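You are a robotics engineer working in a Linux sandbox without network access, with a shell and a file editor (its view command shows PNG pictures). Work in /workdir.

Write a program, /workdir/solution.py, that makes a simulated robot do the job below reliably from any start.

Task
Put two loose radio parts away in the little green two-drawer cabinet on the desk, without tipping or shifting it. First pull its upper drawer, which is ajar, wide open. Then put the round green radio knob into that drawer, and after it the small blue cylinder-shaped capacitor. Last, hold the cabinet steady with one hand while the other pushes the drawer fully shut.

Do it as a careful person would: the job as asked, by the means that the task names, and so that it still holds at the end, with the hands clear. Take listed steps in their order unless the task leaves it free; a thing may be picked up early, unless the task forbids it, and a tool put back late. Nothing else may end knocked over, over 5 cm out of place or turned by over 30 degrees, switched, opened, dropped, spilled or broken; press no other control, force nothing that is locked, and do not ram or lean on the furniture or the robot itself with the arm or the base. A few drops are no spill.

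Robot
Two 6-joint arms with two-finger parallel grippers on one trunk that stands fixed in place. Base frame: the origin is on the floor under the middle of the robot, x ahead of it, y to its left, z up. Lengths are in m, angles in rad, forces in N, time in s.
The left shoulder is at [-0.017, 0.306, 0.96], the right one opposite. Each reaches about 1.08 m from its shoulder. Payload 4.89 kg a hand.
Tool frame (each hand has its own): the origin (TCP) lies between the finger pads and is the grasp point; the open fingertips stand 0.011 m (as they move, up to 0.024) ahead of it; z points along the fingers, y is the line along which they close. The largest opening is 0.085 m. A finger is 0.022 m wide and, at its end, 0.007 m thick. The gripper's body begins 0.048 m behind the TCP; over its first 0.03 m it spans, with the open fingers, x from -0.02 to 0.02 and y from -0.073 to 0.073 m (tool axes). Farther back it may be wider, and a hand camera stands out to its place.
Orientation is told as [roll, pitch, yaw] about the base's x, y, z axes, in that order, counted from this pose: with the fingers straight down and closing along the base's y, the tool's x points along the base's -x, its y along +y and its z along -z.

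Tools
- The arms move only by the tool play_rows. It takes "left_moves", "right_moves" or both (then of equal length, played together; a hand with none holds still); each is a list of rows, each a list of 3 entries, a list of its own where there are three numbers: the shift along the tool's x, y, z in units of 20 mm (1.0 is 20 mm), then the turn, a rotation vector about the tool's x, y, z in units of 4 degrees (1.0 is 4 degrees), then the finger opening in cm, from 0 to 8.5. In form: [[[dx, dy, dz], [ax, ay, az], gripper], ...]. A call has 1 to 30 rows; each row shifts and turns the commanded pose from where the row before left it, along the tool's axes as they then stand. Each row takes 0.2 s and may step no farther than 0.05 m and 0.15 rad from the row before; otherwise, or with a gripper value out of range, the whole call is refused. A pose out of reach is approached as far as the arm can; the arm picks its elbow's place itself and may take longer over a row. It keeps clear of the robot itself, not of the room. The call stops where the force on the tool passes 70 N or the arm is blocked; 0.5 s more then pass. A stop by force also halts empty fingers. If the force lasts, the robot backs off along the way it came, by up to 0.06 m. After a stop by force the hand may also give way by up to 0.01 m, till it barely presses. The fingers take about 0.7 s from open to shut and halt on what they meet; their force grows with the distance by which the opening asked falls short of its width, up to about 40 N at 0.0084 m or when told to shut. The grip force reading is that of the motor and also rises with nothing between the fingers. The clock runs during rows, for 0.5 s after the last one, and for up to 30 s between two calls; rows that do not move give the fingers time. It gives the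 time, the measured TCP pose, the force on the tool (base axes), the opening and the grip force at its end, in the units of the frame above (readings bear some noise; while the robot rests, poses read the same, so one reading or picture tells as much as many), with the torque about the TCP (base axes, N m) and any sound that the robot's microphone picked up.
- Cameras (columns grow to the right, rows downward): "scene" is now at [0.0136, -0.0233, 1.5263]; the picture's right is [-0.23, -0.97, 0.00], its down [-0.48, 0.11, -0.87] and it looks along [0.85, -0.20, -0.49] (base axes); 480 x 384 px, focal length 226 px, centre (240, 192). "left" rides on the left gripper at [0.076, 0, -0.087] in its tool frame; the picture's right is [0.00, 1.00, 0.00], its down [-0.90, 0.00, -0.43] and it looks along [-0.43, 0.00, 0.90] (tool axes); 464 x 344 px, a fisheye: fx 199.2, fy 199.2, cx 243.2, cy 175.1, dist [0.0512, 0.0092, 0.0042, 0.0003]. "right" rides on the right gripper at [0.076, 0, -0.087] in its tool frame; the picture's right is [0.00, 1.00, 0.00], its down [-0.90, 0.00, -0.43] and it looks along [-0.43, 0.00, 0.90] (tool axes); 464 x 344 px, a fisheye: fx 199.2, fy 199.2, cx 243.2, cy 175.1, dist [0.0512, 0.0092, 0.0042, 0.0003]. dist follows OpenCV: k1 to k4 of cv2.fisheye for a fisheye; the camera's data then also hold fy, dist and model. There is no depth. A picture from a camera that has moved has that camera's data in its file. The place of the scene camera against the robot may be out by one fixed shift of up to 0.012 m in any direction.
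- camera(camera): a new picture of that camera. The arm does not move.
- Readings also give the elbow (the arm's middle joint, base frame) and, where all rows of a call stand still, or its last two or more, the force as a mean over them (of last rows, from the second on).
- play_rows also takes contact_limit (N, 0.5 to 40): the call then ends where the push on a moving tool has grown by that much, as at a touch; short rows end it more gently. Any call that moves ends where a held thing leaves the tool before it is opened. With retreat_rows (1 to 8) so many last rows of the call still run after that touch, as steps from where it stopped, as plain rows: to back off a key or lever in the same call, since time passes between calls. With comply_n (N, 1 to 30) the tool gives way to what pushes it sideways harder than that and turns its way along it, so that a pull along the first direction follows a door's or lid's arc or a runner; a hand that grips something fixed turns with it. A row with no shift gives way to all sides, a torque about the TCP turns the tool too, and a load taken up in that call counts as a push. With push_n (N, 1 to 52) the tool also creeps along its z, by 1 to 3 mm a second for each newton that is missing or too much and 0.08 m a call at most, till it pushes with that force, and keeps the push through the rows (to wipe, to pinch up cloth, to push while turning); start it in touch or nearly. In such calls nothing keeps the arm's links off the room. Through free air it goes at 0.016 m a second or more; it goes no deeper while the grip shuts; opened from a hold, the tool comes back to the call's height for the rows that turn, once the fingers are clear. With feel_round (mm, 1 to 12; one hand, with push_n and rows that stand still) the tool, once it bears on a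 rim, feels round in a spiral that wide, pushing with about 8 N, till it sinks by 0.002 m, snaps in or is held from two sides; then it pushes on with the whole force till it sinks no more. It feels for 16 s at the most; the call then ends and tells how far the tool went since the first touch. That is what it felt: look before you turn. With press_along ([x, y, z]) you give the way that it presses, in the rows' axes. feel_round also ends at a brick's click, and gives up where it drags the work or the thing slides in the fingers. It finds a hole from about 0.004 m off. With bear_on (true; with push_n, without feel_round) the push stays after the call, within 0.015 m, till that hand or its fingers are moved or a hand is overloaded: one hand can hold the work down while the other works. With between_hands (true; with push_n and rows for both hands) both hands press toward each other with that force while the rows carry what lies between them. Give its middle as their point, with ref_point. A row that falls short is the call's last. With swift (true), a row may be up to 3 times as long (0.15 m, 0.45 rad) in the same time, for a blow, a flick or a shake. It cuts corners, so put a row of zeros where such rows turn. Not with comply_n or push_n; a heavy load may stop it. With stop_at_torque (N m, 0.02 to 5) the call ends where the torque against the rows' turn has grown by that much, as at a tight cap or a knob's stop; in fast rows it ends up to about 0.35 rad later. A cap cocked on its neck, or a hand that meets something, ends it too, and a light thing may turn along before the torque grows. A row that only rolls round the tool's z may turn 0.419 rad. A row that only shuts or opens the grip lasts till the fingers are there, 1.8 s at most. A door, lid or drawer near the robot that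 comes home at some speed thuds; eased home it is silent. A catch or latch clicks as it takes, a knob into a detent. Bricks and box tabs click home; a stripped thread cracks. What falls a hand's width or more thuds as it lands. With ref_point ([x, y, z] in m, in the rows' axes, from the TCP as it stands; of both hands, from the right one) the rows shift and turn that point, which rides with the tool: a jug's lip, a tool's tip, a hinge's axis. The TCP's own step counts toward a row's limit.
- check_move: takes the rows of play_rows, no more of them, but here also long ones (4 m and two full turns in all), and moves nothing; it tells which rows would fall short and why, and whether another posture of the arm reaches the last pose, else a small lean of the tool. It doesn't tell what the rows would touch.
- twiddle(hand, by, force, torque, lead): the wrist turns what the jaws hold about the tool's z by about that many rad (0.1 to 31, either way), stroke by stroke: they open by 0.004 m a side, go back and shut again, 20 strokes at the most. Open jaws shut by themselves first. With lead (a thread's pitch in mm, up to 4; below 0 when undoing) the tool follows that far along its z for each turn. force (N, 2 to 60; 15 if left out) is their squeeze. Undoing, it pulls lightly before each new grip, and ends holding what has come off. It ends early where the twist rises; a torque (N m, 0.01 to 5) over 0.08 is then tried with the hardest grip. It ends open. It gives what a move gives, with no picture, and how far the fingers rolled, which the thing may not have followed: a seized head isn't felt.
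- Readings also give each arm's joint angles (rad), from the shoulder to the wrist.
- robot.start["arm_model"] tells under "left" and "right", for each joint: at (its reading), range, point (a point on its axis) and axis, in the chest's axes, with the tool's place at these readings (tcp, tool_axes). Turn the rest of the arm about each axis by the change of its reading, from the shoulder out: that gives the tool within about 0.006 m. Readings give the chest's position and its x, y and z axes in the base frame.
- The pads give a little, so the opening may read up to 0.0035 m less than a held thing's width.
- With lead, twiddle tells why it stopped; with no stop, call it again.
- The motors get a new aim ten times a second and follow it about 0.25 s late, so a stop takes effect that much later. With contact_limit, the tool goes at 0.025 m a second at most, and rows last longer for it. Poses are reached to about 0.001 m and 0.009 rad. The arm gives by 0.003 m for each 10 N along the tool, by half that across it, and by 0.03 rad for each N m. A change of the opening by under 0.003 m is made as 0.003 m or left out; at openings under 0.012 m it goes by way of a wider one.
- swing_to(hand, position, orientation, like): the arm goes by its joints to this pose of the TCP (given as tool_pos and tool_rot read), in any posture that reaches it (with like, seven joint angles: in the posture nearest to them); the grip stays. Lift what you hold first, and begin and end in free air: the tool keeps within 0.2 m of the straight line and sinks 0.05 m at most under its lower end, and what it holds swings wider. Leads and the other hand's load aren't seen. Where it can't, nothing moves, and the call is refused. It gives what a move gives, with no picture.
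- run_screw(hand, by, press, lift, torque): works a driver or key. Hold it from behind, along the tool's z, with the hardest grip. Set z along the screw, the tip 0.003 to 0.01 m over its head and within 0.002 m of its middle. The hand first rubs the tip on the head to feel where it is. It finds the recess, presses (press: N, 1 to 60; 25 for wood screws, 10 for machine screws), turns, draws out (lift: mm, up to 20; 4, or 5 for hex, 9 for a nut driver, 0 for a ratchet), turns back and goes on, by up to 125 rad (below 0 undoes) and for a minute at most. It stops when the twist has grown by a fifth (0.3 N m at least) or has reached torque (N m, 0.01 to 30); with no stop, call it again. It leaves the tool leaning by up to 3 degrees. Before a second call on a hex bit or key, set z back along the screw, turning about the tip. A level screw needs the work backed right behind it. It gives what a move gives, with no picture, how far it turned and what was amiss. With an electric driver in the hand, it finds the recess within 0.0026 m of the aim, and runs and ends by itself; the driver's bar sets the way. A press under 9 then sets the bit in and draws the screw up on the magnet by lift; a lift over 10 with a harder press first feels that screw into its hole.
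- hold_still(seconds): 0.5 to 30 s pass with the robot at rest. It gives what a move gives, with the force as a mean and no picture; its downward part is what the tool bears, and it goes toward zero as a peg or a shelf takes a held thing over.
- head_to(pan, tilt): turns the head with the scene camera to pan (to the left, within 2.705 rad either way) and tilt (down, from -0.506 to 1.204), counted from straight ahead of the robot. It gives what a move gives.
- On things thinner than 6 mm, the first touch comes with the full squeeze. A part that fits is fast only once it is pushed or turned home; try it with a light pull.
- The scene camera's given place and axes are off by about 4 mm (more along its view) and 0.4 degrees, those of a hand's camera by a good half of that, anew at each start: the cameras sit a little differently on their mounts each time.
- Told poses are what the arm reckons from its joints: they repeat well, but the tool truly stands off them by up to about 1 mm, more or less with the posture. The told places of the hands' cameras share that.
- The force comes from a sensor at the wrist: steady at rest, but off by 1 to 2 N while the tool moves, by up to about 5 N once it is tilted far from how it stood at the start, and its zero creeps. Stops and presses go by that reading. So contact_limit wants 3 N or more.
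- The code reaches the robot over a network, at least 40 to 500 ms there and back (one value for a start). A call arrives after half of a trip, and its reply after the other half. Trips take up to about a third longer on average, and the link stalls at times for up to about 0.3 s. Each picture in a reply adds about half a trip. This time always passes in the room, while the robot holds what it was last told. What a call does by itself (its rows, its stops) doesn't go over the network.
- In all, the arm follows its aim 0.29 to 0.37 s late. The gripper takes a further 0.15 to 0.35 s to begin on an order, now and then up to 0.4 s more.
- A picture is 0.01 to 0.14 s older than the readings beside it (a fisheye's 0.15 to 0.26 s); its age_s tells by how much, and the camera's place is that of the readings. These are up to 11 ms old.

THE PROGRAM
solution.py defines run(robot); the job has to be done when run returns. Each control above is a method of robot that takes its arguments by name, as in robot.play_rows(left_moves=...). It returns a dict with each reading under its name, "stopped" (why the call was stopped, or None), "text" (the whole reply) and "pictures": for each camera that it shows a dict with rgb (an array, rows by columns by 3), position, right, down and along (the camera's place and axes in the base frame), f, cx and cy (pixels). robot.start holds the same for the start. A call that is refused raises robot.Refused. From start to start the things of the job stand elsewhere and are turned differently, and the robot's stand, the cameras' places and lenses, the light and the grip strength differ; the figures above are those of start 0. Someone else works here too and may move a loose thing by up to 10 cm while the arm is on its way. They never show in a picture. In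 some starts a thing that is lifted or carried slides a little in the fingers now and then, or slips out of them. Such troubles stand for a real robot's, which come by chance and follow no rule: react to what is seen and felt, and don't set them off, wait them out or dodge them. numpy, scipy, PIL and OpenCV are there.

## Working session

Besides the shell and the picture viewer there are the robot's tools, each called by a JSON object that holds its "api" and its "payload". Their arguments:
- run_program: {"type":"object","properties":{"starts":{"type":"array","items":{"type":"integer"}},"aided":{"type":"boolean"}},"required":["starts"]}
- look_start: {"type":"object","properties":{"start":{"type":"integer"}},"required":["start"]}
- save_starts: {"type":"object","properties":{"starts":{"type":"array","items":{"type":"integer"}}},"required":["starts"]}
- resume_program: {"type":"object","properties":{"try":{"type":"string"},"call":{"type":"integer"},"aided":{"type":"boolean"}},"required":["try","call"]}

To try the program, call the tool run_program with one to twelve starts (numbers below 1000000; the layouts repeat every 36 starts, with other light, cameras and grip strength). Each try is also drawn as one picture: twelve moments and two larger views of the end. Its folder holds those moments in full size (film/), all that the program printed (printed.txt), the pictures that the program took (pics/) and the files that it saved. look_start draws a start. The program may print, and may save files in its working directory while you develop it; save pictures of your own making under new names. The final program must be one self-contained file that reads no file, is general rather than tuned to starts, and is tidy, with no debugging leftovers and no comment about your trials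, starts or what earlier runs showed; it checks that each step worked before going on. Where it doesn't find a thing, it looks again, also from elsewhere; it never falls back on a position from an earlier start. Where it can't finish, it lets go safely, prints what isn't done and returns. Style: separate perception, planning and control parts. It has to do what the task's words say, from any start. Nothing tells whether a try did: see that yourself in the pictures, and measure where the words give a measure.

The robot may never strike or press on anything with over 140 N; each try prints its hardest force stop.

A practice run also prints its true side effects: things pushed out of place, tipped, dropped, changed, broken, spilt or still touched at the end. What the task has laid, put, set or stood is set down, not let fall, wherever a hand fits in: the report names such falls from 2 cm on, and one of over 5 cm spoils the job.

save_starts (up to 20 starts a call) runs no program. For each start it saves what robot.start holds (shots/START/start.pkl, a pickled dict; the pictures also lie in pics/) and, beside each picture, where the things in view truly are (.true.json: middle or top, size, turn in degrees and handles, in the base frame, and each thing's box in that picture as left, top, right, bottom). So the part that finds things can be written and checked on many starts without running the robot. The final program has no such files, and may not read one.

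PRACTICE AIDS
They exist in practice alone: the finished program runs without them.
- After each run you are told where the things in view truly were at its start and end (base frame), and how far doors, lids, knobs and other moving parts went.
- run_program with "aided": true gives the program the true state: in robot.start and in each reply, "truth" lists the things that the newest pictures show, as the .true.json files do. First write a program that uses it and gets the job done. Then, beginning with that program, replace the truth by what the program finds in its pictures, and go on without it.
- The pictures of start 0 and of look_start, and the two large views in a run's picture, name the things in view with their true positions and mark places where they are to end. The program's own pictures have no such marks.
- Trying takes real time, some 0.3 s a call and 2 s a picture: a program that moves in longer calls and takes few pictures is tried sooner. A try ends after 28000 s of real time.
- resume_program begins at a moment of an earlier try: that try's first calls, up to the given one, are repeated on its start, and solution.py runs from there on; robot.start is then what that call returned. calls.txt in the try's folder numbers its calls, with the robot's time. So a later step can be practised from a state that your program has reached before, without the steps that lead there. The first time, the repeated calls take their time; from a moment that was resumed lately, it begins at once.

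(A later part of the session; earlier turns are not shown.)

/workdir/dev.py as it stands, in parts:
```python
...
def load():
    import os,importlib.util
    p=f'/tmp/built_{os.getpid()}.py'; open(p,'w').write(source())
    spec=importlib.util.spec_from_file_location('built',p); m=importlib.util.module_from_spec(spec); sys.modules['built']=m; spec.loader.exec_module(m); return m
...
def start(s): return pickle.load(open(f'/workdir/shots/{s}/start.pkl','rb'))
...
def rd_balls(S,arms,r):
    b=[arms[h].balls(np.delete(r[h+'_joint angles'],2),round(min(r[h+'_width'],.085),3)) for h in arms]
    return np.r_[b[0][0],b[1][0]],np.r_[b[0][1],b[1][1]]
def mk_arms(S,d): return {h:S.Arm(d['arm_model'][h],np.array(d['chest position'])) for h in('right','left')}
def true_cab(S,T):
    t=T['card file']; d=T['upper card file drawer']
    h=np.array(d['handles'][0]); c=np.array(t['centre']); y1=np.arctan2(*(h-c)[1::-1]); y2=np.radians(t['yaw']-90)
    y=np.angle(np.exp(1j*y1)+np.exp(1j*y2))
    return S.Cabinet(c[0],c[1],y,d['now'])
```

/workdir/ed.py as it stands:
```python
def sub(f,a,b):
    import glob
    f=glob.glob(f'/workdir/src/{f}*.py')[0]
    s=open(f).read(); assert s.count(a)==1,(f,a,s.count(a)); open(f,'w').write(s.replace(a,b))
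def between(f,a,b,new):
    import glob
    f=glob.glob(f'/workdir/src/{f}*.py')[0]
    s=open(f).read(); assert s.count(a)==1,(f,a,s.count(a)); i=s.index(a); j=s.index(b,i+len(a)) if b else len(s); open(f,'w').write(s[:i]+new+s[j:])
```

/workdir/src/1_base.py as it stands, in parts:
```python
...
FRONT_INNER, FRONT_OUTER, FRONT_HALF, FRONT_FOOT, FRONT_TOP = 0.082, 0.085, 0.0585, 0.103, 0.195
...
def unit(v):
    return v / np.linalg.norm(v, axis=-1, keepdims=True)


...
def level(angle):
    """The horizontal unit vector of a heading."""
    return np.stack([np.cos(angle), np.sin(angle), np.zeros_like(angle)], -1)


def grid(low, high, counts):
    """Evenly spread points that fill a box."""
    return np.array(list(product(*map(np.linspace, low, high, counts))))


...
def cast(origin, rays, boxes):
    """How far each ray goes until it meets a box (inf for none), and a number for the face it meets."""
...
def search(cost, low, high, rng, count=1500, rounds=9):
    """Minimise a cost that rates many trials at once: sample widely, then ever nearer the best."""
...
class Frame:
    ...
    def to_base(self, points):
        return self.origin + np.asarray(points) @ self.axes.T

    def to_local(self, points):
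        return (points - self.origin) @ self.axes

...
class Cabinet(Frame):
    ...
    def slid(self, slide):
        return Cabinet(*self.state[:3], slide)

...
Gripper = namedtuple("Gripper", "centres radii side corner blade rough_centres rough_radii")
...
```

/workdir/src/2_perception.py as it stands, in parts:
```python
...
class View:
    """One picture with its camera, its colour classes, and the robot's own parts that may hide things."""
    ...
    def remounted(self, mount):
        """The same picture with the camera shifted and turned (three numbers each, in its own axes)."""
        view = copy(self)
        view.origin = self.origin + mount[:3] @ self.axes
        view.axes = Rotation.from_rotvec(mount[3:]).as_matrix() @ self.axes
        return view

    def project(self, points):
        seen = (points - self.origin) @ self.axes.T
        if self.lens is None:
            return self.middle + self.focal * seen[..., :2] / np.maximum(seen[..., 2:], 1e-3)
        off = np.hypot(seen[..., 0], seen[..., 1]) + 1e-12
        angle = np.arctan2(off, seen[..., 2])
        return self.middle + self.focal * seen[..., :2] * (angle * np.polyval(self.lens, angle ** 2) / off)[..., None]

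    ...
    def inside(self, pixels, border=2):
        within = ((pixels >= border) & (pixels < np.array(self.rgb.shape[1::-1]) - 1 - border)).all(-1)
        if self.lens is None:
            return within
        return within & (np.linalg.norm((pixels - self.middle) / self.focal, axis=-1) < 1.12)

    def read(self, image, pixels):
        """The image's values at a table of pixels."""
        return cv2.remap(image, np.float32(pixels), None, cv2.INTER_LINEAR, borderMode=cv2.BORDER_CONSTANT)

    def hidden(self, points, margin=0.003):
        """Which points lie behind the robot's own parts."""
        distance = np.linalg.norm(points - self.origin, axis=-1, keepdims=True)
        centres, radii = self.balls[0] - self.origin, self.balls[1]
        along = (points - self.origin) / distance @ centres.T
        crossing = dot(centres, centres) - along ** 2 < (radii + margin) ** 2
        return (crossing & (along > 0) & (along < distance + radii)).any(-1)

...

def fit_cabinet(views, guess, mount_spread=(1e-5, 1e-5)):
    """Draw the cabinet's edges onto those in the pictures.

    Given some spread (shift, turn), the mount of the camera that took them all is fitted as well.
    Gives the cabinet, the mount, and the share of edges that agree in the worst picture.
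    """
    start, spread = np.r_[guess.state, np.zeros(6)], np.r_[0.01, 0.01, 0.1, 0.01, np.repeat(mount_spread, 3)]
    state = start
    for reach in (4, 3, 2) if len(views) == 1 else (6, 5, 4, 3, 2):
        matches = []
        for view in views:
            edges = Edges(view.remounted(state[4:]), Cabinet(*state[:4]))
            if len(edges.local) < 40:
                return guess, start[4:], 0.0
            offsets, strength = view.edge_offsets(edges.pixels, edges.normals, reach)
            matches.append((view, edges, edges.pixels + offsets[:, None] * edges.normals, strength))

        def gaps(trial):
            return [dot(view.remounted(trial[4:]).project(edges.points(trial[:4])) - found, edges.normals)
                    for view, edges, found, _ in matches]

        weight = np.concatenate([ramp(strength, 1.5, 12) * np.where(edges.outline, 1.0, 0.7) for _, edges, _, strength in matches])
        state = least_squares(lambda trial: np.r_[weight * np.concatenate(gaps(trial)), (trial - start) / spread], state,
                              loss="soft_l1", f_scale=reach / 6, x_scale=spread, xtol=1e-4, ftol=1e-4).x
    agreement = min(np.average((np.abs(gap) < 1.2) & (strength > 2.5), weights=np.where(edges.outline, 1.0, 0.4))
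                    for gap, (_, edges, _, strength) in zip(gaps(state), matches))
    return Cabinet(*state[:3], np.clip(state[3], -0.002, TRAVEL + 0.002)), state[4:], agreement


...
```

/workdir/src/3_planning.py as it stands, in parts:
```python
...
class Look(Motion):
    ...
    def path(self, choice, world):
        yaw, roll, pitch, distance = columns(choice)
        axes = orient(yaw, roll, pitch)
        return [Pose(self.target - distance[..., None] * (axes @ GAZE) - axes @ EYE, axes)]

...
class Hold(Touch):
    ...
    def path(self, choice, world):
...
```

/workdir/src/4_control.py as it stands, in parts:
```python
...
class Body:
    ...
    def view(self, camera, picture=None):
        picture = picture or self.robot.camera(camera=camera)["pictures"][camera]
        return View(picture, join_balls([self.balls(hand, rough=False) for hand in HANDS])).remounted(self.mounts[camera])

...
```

View /workdir/runs/012_start0/film.png

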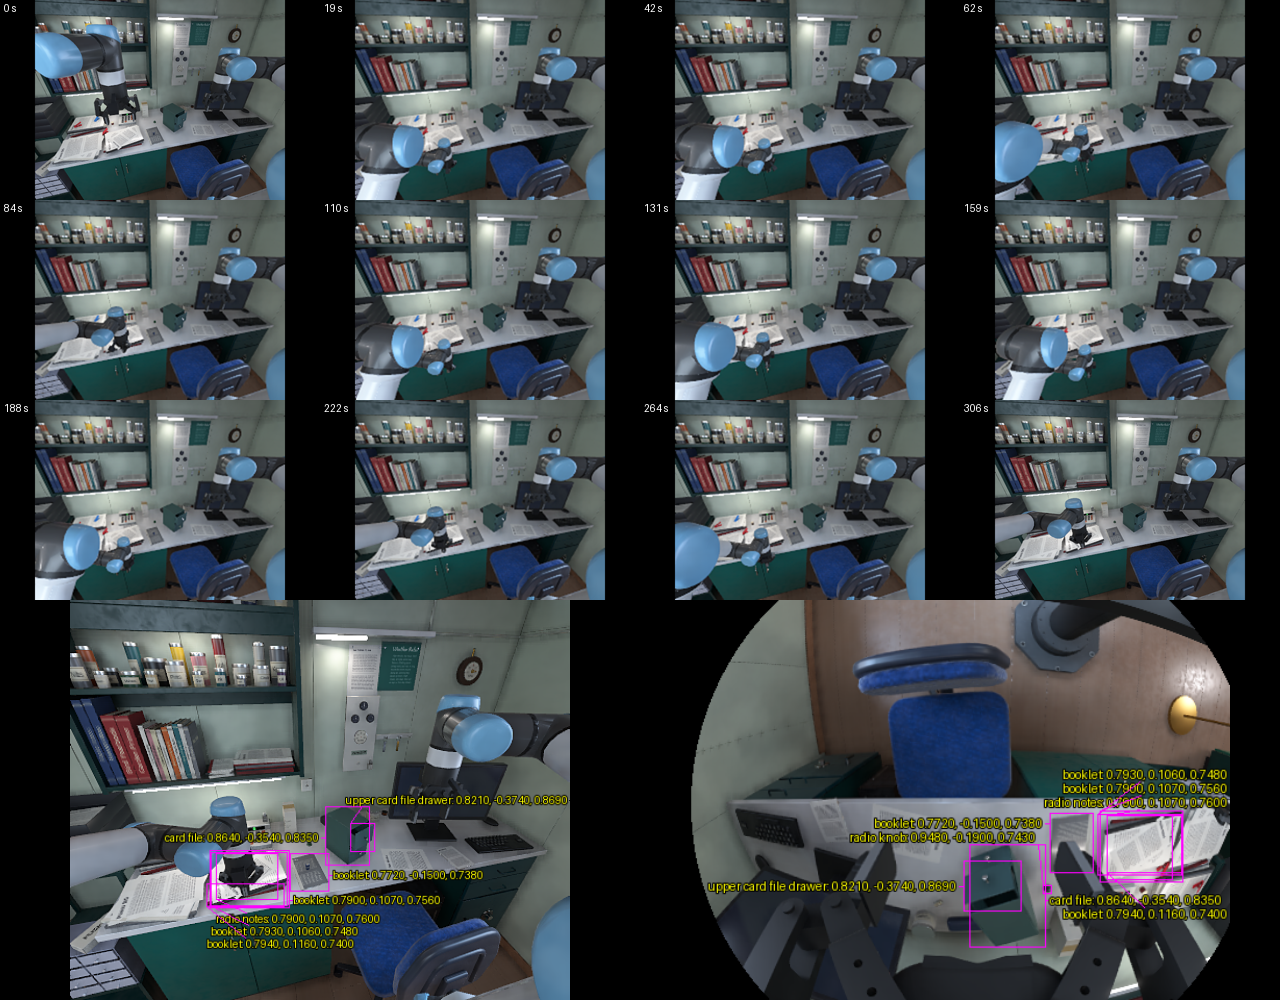

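```bash
cd /workdir && cat > /tmp/e.py <<'E'
import sys; sys.path.insert(0,'/workdir')
from ed import *
between(1, '    housing = [(0, 0, -0.100, 0.040)', '\n\nclass Arm', '''    housing = [(0, 0, -0.135, 0.053), (0, 0, -0.160, 0.050), (0.060, 0, -0.103, 0.021), (0.082, 0, -0.100, 0.020)]
    face = [(*ring * level(angle)[:2], z, radius) for count, ring, z, radius in ((24, 0.05, -0.0855, 0.003), (12, 0.032, -0.103, 0.021))
            for angle in np.linspace(0, 2 * np.pi, count, endpoint=False)]
    balls = np.array(balls + [(*ball, 0, len(bars)) for ball in housing + face])
    rough = np.array(housing + [(0, 0, -0.105, 0.055)] + [(0, side * y, z, 0.02) for side in (-1, 1)
                                                          for y, z in ((half, tip - 0.012), inner, outer, elbow)])
    return Gripper(balls[:, :3], balls[:, 3], balls[:, 4], balls[:, 5] == 0, balls[:, 5] <= 2, rough[:, :3], rough[:, 3])
''')
E
python /tmp/e.py; cat t_plan.py; python lay.py
```

```text
from dev import *
import lay,time,sys
S=load(); rng=np.random.default_rng(0)
def D(p,o=None): return '%s c%.1f m%.1f %2.0fd %s'%(p.hand[0],p.cost,p.margin,np.degrees(S.lean(p.motion.path(p.choice,W)[-1])),why(P,p,(np.full((1,3),9.),np.zeros(1))))
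for s in map(int,sys.argv[1:]):
    d=start(s); arms=mk_arms(S,d); T=lay.layout(s); f=lay.desk_true(s); t=time.time()
    W=S.World(); W.desk=S.Frame(*lay.to_base(f,[0,-.253,0])[:2],f[2]); W.cabinet=true_cab(S,T)
    if 'radio knob' in T: W.parts[S.KNOB]=S.Part(S.KNOB,np.array(T['radio knob']['centre']),S.UP)
    W.parts[S.CAPACITOR]=S.Part(S.CAPACITOR,W.desk.to_base([.145,.103,.020]),S.UP)
    P=S.Planner(arms,W,rng); rest={h:arms[h].balls(np.delete(d[h+'_joint angles'],2),.085,True) for h in arms}
    o=[]
    pr=P.plan_pair([S.Pull()]); o.append('PULL '+(' | '.join(map(D,pr)) if pr else 'NONE'))
    W.cabinet=W.cabinet.slid(.113)
    for k in list(W.parts):
        part=W.parts[k]; opts=[]; bad=[]
        for h in S.HANDS:
            g=P.plan(h,S.Grasp(part),rest[S.OTHER[h]])
            if g.margin<.4: bad.append(D(g)); continue
            held=g.motion.held_part(g.motion.path(g.choice,W)[-1])
            pl=P.plan(h,S.SetDown(held),rest[S.OTHER[h]]); opts.append((g.cost+pl.cost,g,pl,held))
        if not opts: o.append(k.name+' NONE %s %s'%(W.desk.to_local(part.centre)[:2].round(3),bad)); continue
        _,g,pl,held=min(opts,key=lambda x:x[0]); dn=pl.motion.path(pl.choice,W)[1]
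        W.parts[k]=S.Part(k,dn.carry(held.centre[None])[0],dn.turn(held.axis))
        o.append(k.name[:4]+' '+D(g)+' > '+D(pl)+' %s'%(W.cabinet.to_local(W.parts[k].centre)[:2].round(3)))
    pr=P.plan_pair([S.Push(o,0.) for o in S.Touch.OPENINGS]); o.append('PUSH '+(' | '.join(map(D,pr)) if pr else 'NONE'))
    print(s,'%.0fs'%(time.time()-t),*o,sep='\n     ' if 0 else '  ',flush=True)
0 head -155 L ctr 1.116 near 1.033 R ctr 0.807 handle_open R 0.611 L 1.058 knob R 0.917 L 1.077  cabframe -0.145 -0.113
1 head   74 L ctr 1.010 near 0.917 R ctr 0.677 handle_open R 0.786 L 0.914 knob R 0.918 L 1.076  cabframe 0.200 -0.167
2 head -158 L ctr 1.103 near 1.016 R ctr 0.802 handle_open R 0.601 L 1.033 knob R 0.942 L 1.034  cabframe -0.172 -0.182
3 head -108 L ctr 1.018 near 0.926 R ctr 0.675 handle_open R 0.618 L 1.141 
4 head  158 L ctr 1.057 near 0.957 R ctr 0.655 handle_open R 0.466 L 0.878 knob R 0.715 L 0.958  cabframe 0.028 -0.169
5 head   57 L ctr 1.117 near 1.046 R ctr 0.810 handle_open R 0.955 L 1.098 knob R 0.894 L 1.060  cabframe 0.166 0.038
6 head -113 L ctr 0.970 near 0.913 R ctr 1.003 handle_open R 0.850 L 0.994 
7 head -147 L ctr 0.749 near 0.649 R ctr 1.042 handle_open R 0.835 L 0.605 knob R 1.231 L 0.778  cabframe -0.148 -0.176
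8 head   86 L ctr 1.067 near 0.968 R ctr 0.700 handle_open R 0.755 L 0.928 
9 head   96 L ctr 1.098 near 0.999 R ctr 0.856 handle_open R 0.894 L 0.957 
10 head   47 L ctr 1.051 near 0.986 R ctr 0.695 handle_open R 0.863 L 1.051 knob R 0.903 L 0.995  cabframe 0.300 0.070
11 head -138 L ctr 1.001 near 0.941 R ctr 0.637 handle_open R 0.482 L 1.034 
12 head  173 L ctr 1.156 near 1.056 R ctr 0.790 handle_open R 0.579 L 1.002 
13 head  146 L ctr 1.061 near 0.971 R ctr 0.751 handle_open R 0.605 L 0.853 
14 head -155 L ctr 1.074 near 0.995 R ctr 0.718 handle_open R 0.526 L 1.033 
15 head   29 L ctr 1.071 near 1.001 R ctr 0.692 handle_open R 0.886 L 1.129 knob R 0.830 L 1.128  cabframe 0.142 -0.023
16 head  -54 L ctr 1.000 near 0.921 R ctr 0.600 handle_open R 0.736 L 1.213 knob R 0.826 L 1.046  cabframe 0.012 0.248
17 head -157 L ctr 1.116 near 1.038 R ctr 0.712 handle_open R 0.526 L 1.075 
18 head   71 L ctr 1.205 near 1.116 R ctr 0.842 handle_open R 0.929 L 1.126 knob R 0.943 L 1.035  cabframe 0.330 0.063
19 head  -93 L ctr 1.086 near 0.987 R ctr 0.660 handle_open R 0.690 L 1.256 knob R 0.654 L 0.970  cabframe -0.137 -0.023
20 head  113 L ctr 0.998 near 0.905 R ctr 0.632 handle_open R 0.605 L 0.796 knob R 0.816 L 1.001  cabframe 0.081 -0.205
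21 head   83 L ctr 1.037 near 0.940 R ctr 0.714 handle_open R 0.792 L 0.915 
22 head -162 L ctr 1.082 near 0.996 R ctr 0.731 handle_open R 0.528 L 1.013 
23 head -132 L ctr 0.846 near 0.757 R ctr 1.030 handle_open R 0.822 L 0.771 knob R 1.194 L 0.841  cabframe -0.180 -0.131
24 head  -35 L ctr 1.030 near 0.938 R ctr 0.657 handle_open R 0.833 L 1.237 knob R 0.937 L 1.024  cabframe 0.028 0.354
25 head -116 L ctr 1.034 near 0.946 R ctr 0.636 handle_open R 0.568 L 1.143 knob R 0.828 L 1.019  cabframe -0.239 0.067
26 head   88 L ctr 1.003 near 0.904 R ctr 0.664 handle_open R 0.730 L 0.860 
27 head -159 L ctr 1.073 near 0.992 R ctr 0.688 handle_open R 0.493 L 1.024 knob R 0.993 L 1.158  cabframe -0.333 -0.078
28 head    7 L ctr 1.006 near 0.913 R ctr 0.645 handle_open R 0.858 L 1.135 knob R 0.961 L 1.183  cabframe 0.315 0.033
29 head   65 L ctr 1.116 near 1.032 R ctr 0.772 handle_open R 0.890 L 1.057 knob R 0.894 L 1.090  cabframe 0.185 -0.027
30 head -122 L ctr 1.085 near 1.007 R ctr 0.724 handle_open R 0.628 L 1.163 knob R 0.862 L 1.091  cabframe -0.170 0.041
31 head    3 L ctr 1.082 near 0.985 R ctr 0.741 handle_open R 0.954 L 1.230 knob R 1.001 L 1.167  cabframe 0.249 0.144
32 head  177 L ctr 1.127 near 1.028 R ctr 0.748 handle_open R 0.535 L 0.989 knob R 0.933 L 0.974  cabframe -0.087 -0.381
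33 head   38 L ctr 1.121 near 1.055 R ctr 0.780 handle_open R 0.961 L 1.163 
34 head -117 L ctr 1.095 near 1.011 R ctr 0.732 handle_open R 0.656 L 1.188 knob R 0.836 L 0.972  cabframe -0.247 -0.061
35 head   32 L ctr 1.019 near 0.955 R ctr 0.616 handle_open R 0.808 L 1.060 knob R 0.649 L 0.928  cabframe 0.081 0.104
```

```bash
cd /workdir && cat > /tmp/e.py <<'E'
import sys; sys.path.insert(0,'/workdir')
from ed import *
sub(2, '''def fit_cabinet(views''', '''def overhang(view, cabinet):
    """The share of the strip just ahead of the drawer that has the cabinet's colour, as if the drawer were farther out."""
    local = grid([0.003, -0.045, FRONT_TOP], [0.012, 0.045, FRONT_TOP], (4, 12, 1)) + [FRONT_OUTER + cabinet.slide, 0, 0]
    points, eye = cabinet.to_base(local), cabinet.to_local(view.origin)
    pixels = view.project(points)
    use = np.isinf(cast(eye, unit(local - eye), cabinet.boxes + [[-0.001], [0.001]])[0]) & view.inside(pixels) & ~view.hidden(points)
    return view.read(view.teal, pixels[None])[0] @ use / (use.sum() + 2)


def fit_cabinet(views''')
E
python /tmp/e.py; cat > t_over.py <<'E'
import dev,pickle,glob,numpy as np
S=dev.load(); arms=dev.mk_arms(S,dev.start(0))
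rows=[]
for run in sorted(glob.glob('runs/0*/shots.pkl')):
    sh=pickle.load(open(run,'rb'))
    if not sh or not isinstance(sh[0],dict) or 'who' not in sh[0]: continue
    for i,s in enumerate(sh):
        if 'card file' not in s['truth'] or not ({'measure_cabinet','confirm_cabinet'}&set(s['who'][-2:])): continue
        v=S.View(s['pic'],dev.rd_balls(S,arms,s['reading'])).remounted(s['mount']); c=dev.true_cab(S,s['truth'])
        f,_,a=S.fit_cabinet([v],c)
        alt=[]
        for sl in (0,0.025,0.06):
            if f.slide-sl>0.012:
                g,_,b=S.fit_cabinet([v],f.slid(sl))
                if abs(g.slide-f.slide)>.006: alt.append('%.3f: a%.2f o%.2f'%(g.slide,b,S.overhang(v,g)))
        print(run[5:-10],i,s['who'][-2][:7],'slide %.3f a%.2f o%.2f |'%(f.slide,a,S.overhang(v,f)),*alt,flush=True)
E
timeout 550 python t_over.py > /tmp/over.txt; awk '{print $7}' /tmp/over.txt | sort | uniq -c | tail -20; grep -E "a0.[6-9][0-9] o[01].[0-9]+( |$)" /tmp/over.txt | python3 -c "
import sys,re
for l in sys.stdin:
    a,b=l.split('|')
    if re.search(r'a0\.[6-9]|a0\.5[5-9]',b): print(l.strip())
"
```

```text
    107 o0.00
      2 o0.01
      1 o0.02
      1 o0.03
      2 o0.06
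      1 o0.12
      1 o0.13
      2 o0.14
      3 o0.15
      3 o0.16
      1 o0.19
      1 o0.22
      3 o0.23
      3 o0.24
      2 o0.25
      1 o0.27
008_start4 0 measure slide 0.024 a0.86 o0.00 | -0.000: a0.98 o0.95
008_start4 1 measure slide 0.024 a0.79 o0.00 | -0.000: a0.97 o0.95
008_start4 2 measure slide 0.025 a0.84 o0.00 | -0.000: a0.98 o0.95
008_start4 3 g slide 0.039 a0.94 o0.00 | -0.000: a0.93 o0.00
008_start4 6 measure slide 0.108 a0.89 o0.24 | -0.002: a0.97 o0.95 0.031: a0.74 o0.95 0.070: a0.74 o0.96
008_start4 7 measure slide 0.108 a0.89 o0.16 | -0.002: a1.00 o0.95 0.031: a0.72 o0.95 0.069: a0.75 o0.96
008_start4 12 g slide 0.111 a0.80 o0.14 | -0.002: a0.67 o0.54 0.025: a0.77 o0.88 0.062: a0.81 o0.72
008_start4 35 measure slide 0.109 a0.88 o0.24 | -0.002: a0.98 o0.94 0.031: a0.74 o0.95 0.071: a0.75 o0.96
008_start4 36 measure slide 0.109 a0.90 o0.15 | -0.002: a0.99 o0.95 0.028: a0.73 o0.95 0.070: a0.74 o0.96
008_start4 57 measure slide 0.109 a0.90 o0.24 | -0.002: a0.98 o0.95 0.030: a0.73 o0.95 0.067: a0.74 o0.96
008_start4 58 measure slide 0.108 a0.88 o0.15 | -0.002: a1.00 o0.95 0.031: a0.74 o0.95 0.070: a0.75 o0.96
008_start4 72 measure slide 0.108 a0.88 o0.23 | -0.002: a0.99 o0.95 0.032: a0.72 o0.95 0.070: a0.77 o0.96
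008_start4 73 measure slide 0.109 a0.86 o0.14 | -0.002: a0.98 o0.95 0.032: a0.76 o0.95 0.068: a0.74 o0.95
008_start4 90 measure slide 0.109 a0.90 o0.22 | -0.002: a1.00 o0.95 0.030: a0.75 o0.95 0.068: a0.76 o0.96
008_start4 91 measure slide 0.108 a0.88 o0.16 | -0.002: a1.00 o0.95 0.028: a0.72 o0.95 0.067: a0.73 o0.96
008_start4 105 measure slide 0.109 a0.89 o0.25 | -0.002: a0.99 o0.95 0.030: a0.74 o0.95 0.071: a0.76 o0.95
008_start4 106 measure slide 0.108 a0.90 o0.16 | -0.002: a1.00 o0.95 0.029: a0.71 o0.95 0.071: a0.75 o0.95
008_start4 121 measure slide 0.108 a0.89 o0.23 | -0.002: a1.00 o0.95 0.031: a0.72 o0.95 0.070: a0.74 o0.96
008_start4 122 measure slide 0.108 a0.88 o0.15 | -0.002: a0.98 o0.95 0.031: a0.73 o0.95 0.070: a0.75 o0.96
009_start0 1 measure slide 0.026 a0.93 o0.00 | -0.002: a0.99 o0.42
009_start0 2 measure slide 0.027 a0.97 o0.00 | -0.002: a0.99 o0.95
009_start0 4 measure slide 0.113 a0.87 o0.00 | -0.002: a0.84 o0.95 0.030: a0.74 o0.95 0.066: a0.75 o0.96
009_start0 5 measure slide 0.113 a0.89 o0.00 | -0.002: a0.99 o0.95 0.030: a0.74 o0.95 0.063: a0.75 o0.92
009_start0 8 g slide 0.112 a0.74 o0.00 | 0.003: a0.72 o0.00 0.011: a0.63 o0.00 0.056: a0.58 o0.20
009_start0 12 g slide 0.112 a0.68 o0.00 | -0.002: a0.71 o0.79 0.023: a0.47 o0.80 0.060: a0.55 o0.84
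009_start0 40 measure slide 0.112 a0.88 o0.00 | -0.002: a0.85 o0.88 0.029: a0.76 o0.95 0.065: a0.76 o0.95
009_start0 41 measure slide 0.113 a0.89 o0.00 | -0.002: a1.00 o0.93 0.028: a0.76 o0.95 0.063: a0.74 o0.94
009_start0 51 g slide 0.113 a0.85 o0.00 | -0.000: a0.93 o0.81 0.026: a0.75 o0.85 0.061: a0.74 o0.88
009_start0 52 measure slide 0.032 a0.82 o0.00 | -0.002: a0.96 o0.43
009_start0 54 g slide 0.030 a0.85 o0.00 | -0.002: a0.65 o0.00
009_start0 55 measure slide 0.113 a0.90 o0.00 | -0.002: a0.84 o0.95 0.028: a0.75 o0.95 0.065: a0.75 o0.94
009_start0 56 measure slide 0.113 a0.88 o0.00 | -0.002: a1.00 o0.95 0.028: a0.74 o0.95 0.062: a0.74 o0.92
009_start0 79 measure slide 0.112 a0.89 o0.00 | -0.002: a0.83 o0.92 0.027: a0.75 o0.95 0.065: a0.77 o0.95
009_start0 80 measure slide 0.112 a0.88 o0.00 | -0.002: a1.00 o0.94 0.027: a0.77 o0.95 0.064: a0.75 o0.92
009_start4 0 measure slide 0.024 a0.86 o0.00 | -0.000: a0.99 o0.95
009_start4 1 measure slide 0.024 a0.83 o0.00 | -0.000: a0.98 o0.96
009_start4 2 measure slide 0.025 a0.84 o0.00 | -0.000: a0.98 o0.95
009_start4 3 g slide 0.024 a0.86 o0.06 | -0.000: a0.83 o0.88
009_start4 4 measure slide 0.110 a0.88 o0.27 | -0.002: a1.00 o0.95 0.031: a0.74 o0.95 0.071: a0.75 o0.96
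009_start4 5 measure slide 0.110 a0.88 o0.19 | -0.002: a1.00 o0.95 0.029: a0.75 o0.95 0.070: a0.75 o0.96
009_start4 11 g slide 0.111 a0.87 o0.03 | -0.002: a0.57 o0.79 0.018: a0.70 o0.90 0.060: a0.68 o0.85
009_start4 43 measure slide 0.110 a0.89 o0.25 | -0.002: a0.99 o0.95 0.030: a0.74 o0.95 0.071: a0.76 o0.96
009_start4 44 measure slide 0.110 a0.87 o0.13 | -0.002: a1.00 o0.95 0.030: a0.73 o0.95 0.069: a0.75 o0.96
009_start4 47 g slide 0.112 a0.76 o0.23 | 0.002: a0.74 o0.00 0.025: a0.71 o0.00 0.059: a0.69 o0.00
009_start4 49 g slide 0.111 a0.87 o0.00 | -0.000: a0.88 o0.69 0.021: a0.81 o0.92 0.066: a0.82 o0.91
010_start1 0 measure slide 0.024 a0.87 o0.00 | -0.000: a0.99 o0.96
010_start1 1 measure slide 0.024 a0.90 o0.00 | -0.002: a0.85 o0.96
010_start1 2 measure slide 0.024 a0.96 o0.00 | -0.002: a0.88 o0.95
010_start1 4 g slide 0.025 a0.97 o0.00 | -0.000: a0.97 o0.00
010_start1 5 g slide 0.024 a0.90 o0.00 | -0.000: a0.74 o0.00
010_start1 6 measure slide 0.111 a0.89 o0.00 | 0.000: a1.00 o0.95 0.029: a0.74 o0.95 0.062: a0.71 o0.96
010_start1 7 measure slide 0.111 a0.90 o0.00 | -0.000: a0.99 o0.95 0.029: a0.70 o0.95 0.068: a0.75 o0.96
010_start1 14 g slide 0.112 a0.77 o0.00 | -0.002: a0.55 o0.00 0.023: a0.52 o0.00 0.058: a0.52 o0.00
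010_start1 18 g slide 0.111 a0.82 o0.00 | -0.001: a0.78 o0.75 0.024: a0.65 o0.76 0.060: a0.69 o0.62
010_start1 19 measure slide 0.111 a0.91 o0.00 | 0.000: a1.00 o0.95 0.031: a0.79 o0.59 0.059: a0.85 o0.40
010_start1 20 measure slide 0.111 a0.86 o0.00 | -0.002: a0.96 o0.94 0.028: a0.73 o0.95 0.062: a0.68 o0.96
010_start1 21 g slide 0.111 a0.69 o0.00 | -0.002: a0.66 o0.75 0.026: a0.46 o0.87 0.062: a0.61 o0.80
010_start1 24 g slide 0.109 a0.96 o0.00 | 0.000: a0.99 o0.78 0.026: a0.98 o0.00 0.088: a0.96 o0.00
010_start13 1 measure slide 0.026 a0.90 o0.00 | -0.002: a0.98 o0.95
010_start13 2 measure slide 0.026 a0.89 o0.00 | -0.002: a0.98 o0.96
010_start13 4 g slide 0.025 a0.99 o0.00 | 0.000: a0.99 o0.00
010_start13 6 measure slide 0.109 a0.85 o0.00 | -0.002: a0.98 o0.87 0.030: a0.73 o0.88 0.064: a0.77 o0.93
010_start13 7 measure slide 0.110 a0.86 o0.00 | -0.002: a0.99 o0.90 0.028: a0.73 o0.95 0.062: a0.79 o0.96
010_start13 10 g slide 0.112 a0.88 o0.02 | -0.002: a0.68 o0.69 0.026: a0.82 o0.90 0.063: a0.79 o0.77
010_start13 14 g slide 0.108 a0.87 o0.00 | -0.001: a0.74 o0.71 0.023: a0.57 o0.77 0.062: a0.72 o0.62
010_start13 17 g slide 0.108 a0.92 o0.00 | 0.001: a0.99 o0.63 0.026: a0.89 o0.88 0.069: a0.95 o0.80
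010_start13 18 g slide 0.104 a0.68 o0.00 | -0.000: a0.63 o0.00 0.024: a0.61 o0.00 0.057: a0.63 o0.00
010_start15 0 measure slide 0.025 a0.84 o0.00 | -0.000: a0.98 o0.88
010_start15 8 g slide 0.028 a0.81 o0.00 | -0.002: a0.78 o0.18
010_start15 9 g slide 0.027 a0.86 o0.00 | -0.002: a0.80 o0.20
010_start15 10 measure slide 0.114 a0.83 o0.00 | -0.002: a0.99 o0.53 0.035: a0.69 o0.61 0.066: a0.75 o0.95
010_start15 11 measure slide 0.114 a0.88 o0.00 | -0.002: a0.99 o0.39 0.031: a0.71 o0.47 0.069: a0.77 o0.84
010_start15 14 g slide 0.116 a0.78 o0.00 | 0.000: a0.63 o0.00 0.022: a0.63 o0.50 0.060: a0.58 o0.39
010_start15 18 g slide 0.115 a0.74 o0.00 | 0.001: a0.52 o0.00 0.025: a0.53 o0.00 0.063: a0.56 o0.01
010_start18 1 measure slide 0.023 a0.91 o0.00 | -0.000: a0.95 o0.88
010_start18 2 measure slide 0.025 a0.85 o0.00 | -0.000: a0.98 o0.96
010_start18 3 g slide 0.026 a0.85 o0.00 | -0.002: a0.72 o0.00
010_start18 4 measure slide 0.107 a0.94 o0.00 | -0.002: a0.99 o0.90 0.018: a0.77 o0.87 0.062: a0.82 o0.88
010_start18 5 measure slide 0.108 a0.87 o0.00 | -0.002: a0.99 o0.89 0.022: a0.58 o0.85 0.066: a0.71 o0.91
010_start18 8 g slide 0.107 a0.74 o0.00 | -0.002: a0.73 o0.82 0.026: a0.44 o0.87 0.060: a0.65 o0.95
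010_start18 12 g slide 0.108 a0.74 o0.00 | -0.002: a0.76 o0.06 0.022: a0.62 o0.00 0.059: a0.65 o0.35
010_start18 15 g slide 0.107 a0.99 o0.00 | 0.000: a0.99 o0.00 0.025: a0.99 o0.00 0.060: a0.99 o0.00
010_start18 16 g slide 0.108 a0.77 o0.00 | -0.002: a0.62 o0.00 0.030: a0.56 o0.00 0.056: a0.57 o0.00
010_start18 17 measure slide 0.090 a0.92 o0.00 | -0.002: a0.95 o0.86 0.027: a0.78 o0.60 0.058: a0.79 o0.87
010_start18 18 measure slide 0.089 a0.88 o0.00 | -0.002: a0.96 o0.83 0.029: a0.69 o0.67 0.060: a0.75 o0.94
010_start29 6 g slide 0.029 a0.86 o0.00 | 0.000: a0.86 o0.33
010_start29 7 g slide 0.025 a0.89 o0.00 | -0.002: a0.77 o0.00
010_start29 8 measure slide 0.111 a0.85 o0.00 | -0.002: a0.99 o0.77 0.040: a0.67 o0.83 0.065: a0.70 o0.96
010_start29 9 measure slide 0.112 a0.86 o0.00 | 0.000: a1.00 o0.58 0.029: a0.70 o0.83 0.071: a0.71 o0.96
010_start29 13 measure slide 0.111 a0.83 o0.00 | 0.000: a1.00 o0.78 0.030: a0.69 o0.87 0.063: a0.78 o0.94
010_start29 14 measure slide 0.112 a0.84 o0.00 | 0.000: a0.95 o0.66 0.033: a0.66 o0.84 0.072: a0.71 o0.96
010_start29 15 g slide 0.111 a0.70 o0.00 | -0.002: a0.85 o0.84 0.023: a0.49 o0.84 0.061: a0.55 o0.74
010_start29 22 g slide 0.113 a0.77 o0.00 | -0.002: a0.63 o0.00 0.024: a0.61 o0.00 0.060: a0.66 o0.00
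010_start29 24 g slide 0.113 a0.88 o0.00 | 0.002: a0.89 o0.74 0.020: a0.81 o0.86 0.058: a0.85 o0.72
010_start29 25 g slide 0.112 a0.81 o0.00 | -0.000: a0.75 o0.00 0.023: a0.72 o0.00 0.059: a0.74 o0.00
010_start6 0 measure slide 0.020 a0.80 o0.00 | -0.002: a0.77 o0.87
010_start6 1 measure slide 0.023 a0.96 o0.00 | -0.002: a0.94 o0.78
010_start6 2 measure slide 0.024 a0.89 o0.00 | -0.000: a0.97 o0.87
010_start6 3 g slide 0.027 a0.93 o0.00 | -0.000: a0.92 o0.50
010_start6 4 measure slide 0.024 a0.90 o0.00 | -0.002: a0.91 o0.74
010_start6 5 measure slide 0.024 a0.88 o0.00 | -0.002: a0.88 o0.72
010_start6 6 g slide 0.024 a0.91 o0.01 | 0.007: a0.83 o0.93
010_start6 8 measure slide 0.024 a0.89 o0.00 | -0.002: a0.87 o0.76
010_start6 9 measure slide 0.024 a0.89 o0.00 | -0.002: a0.88 o0.70
010_start6 10 measure slide 0.111 a0.94 o0.00 | -0.002: a0.93 o0.77 0.025: a0.78 o0.78 0.063: a0.79 o0.82
010_start6 11 measure slide 0.111 a0.89 o0.00 | -0.002: a0.89 o0.81 0.024: a0.73 o0.82 0.061: a0.79 o0.83
```

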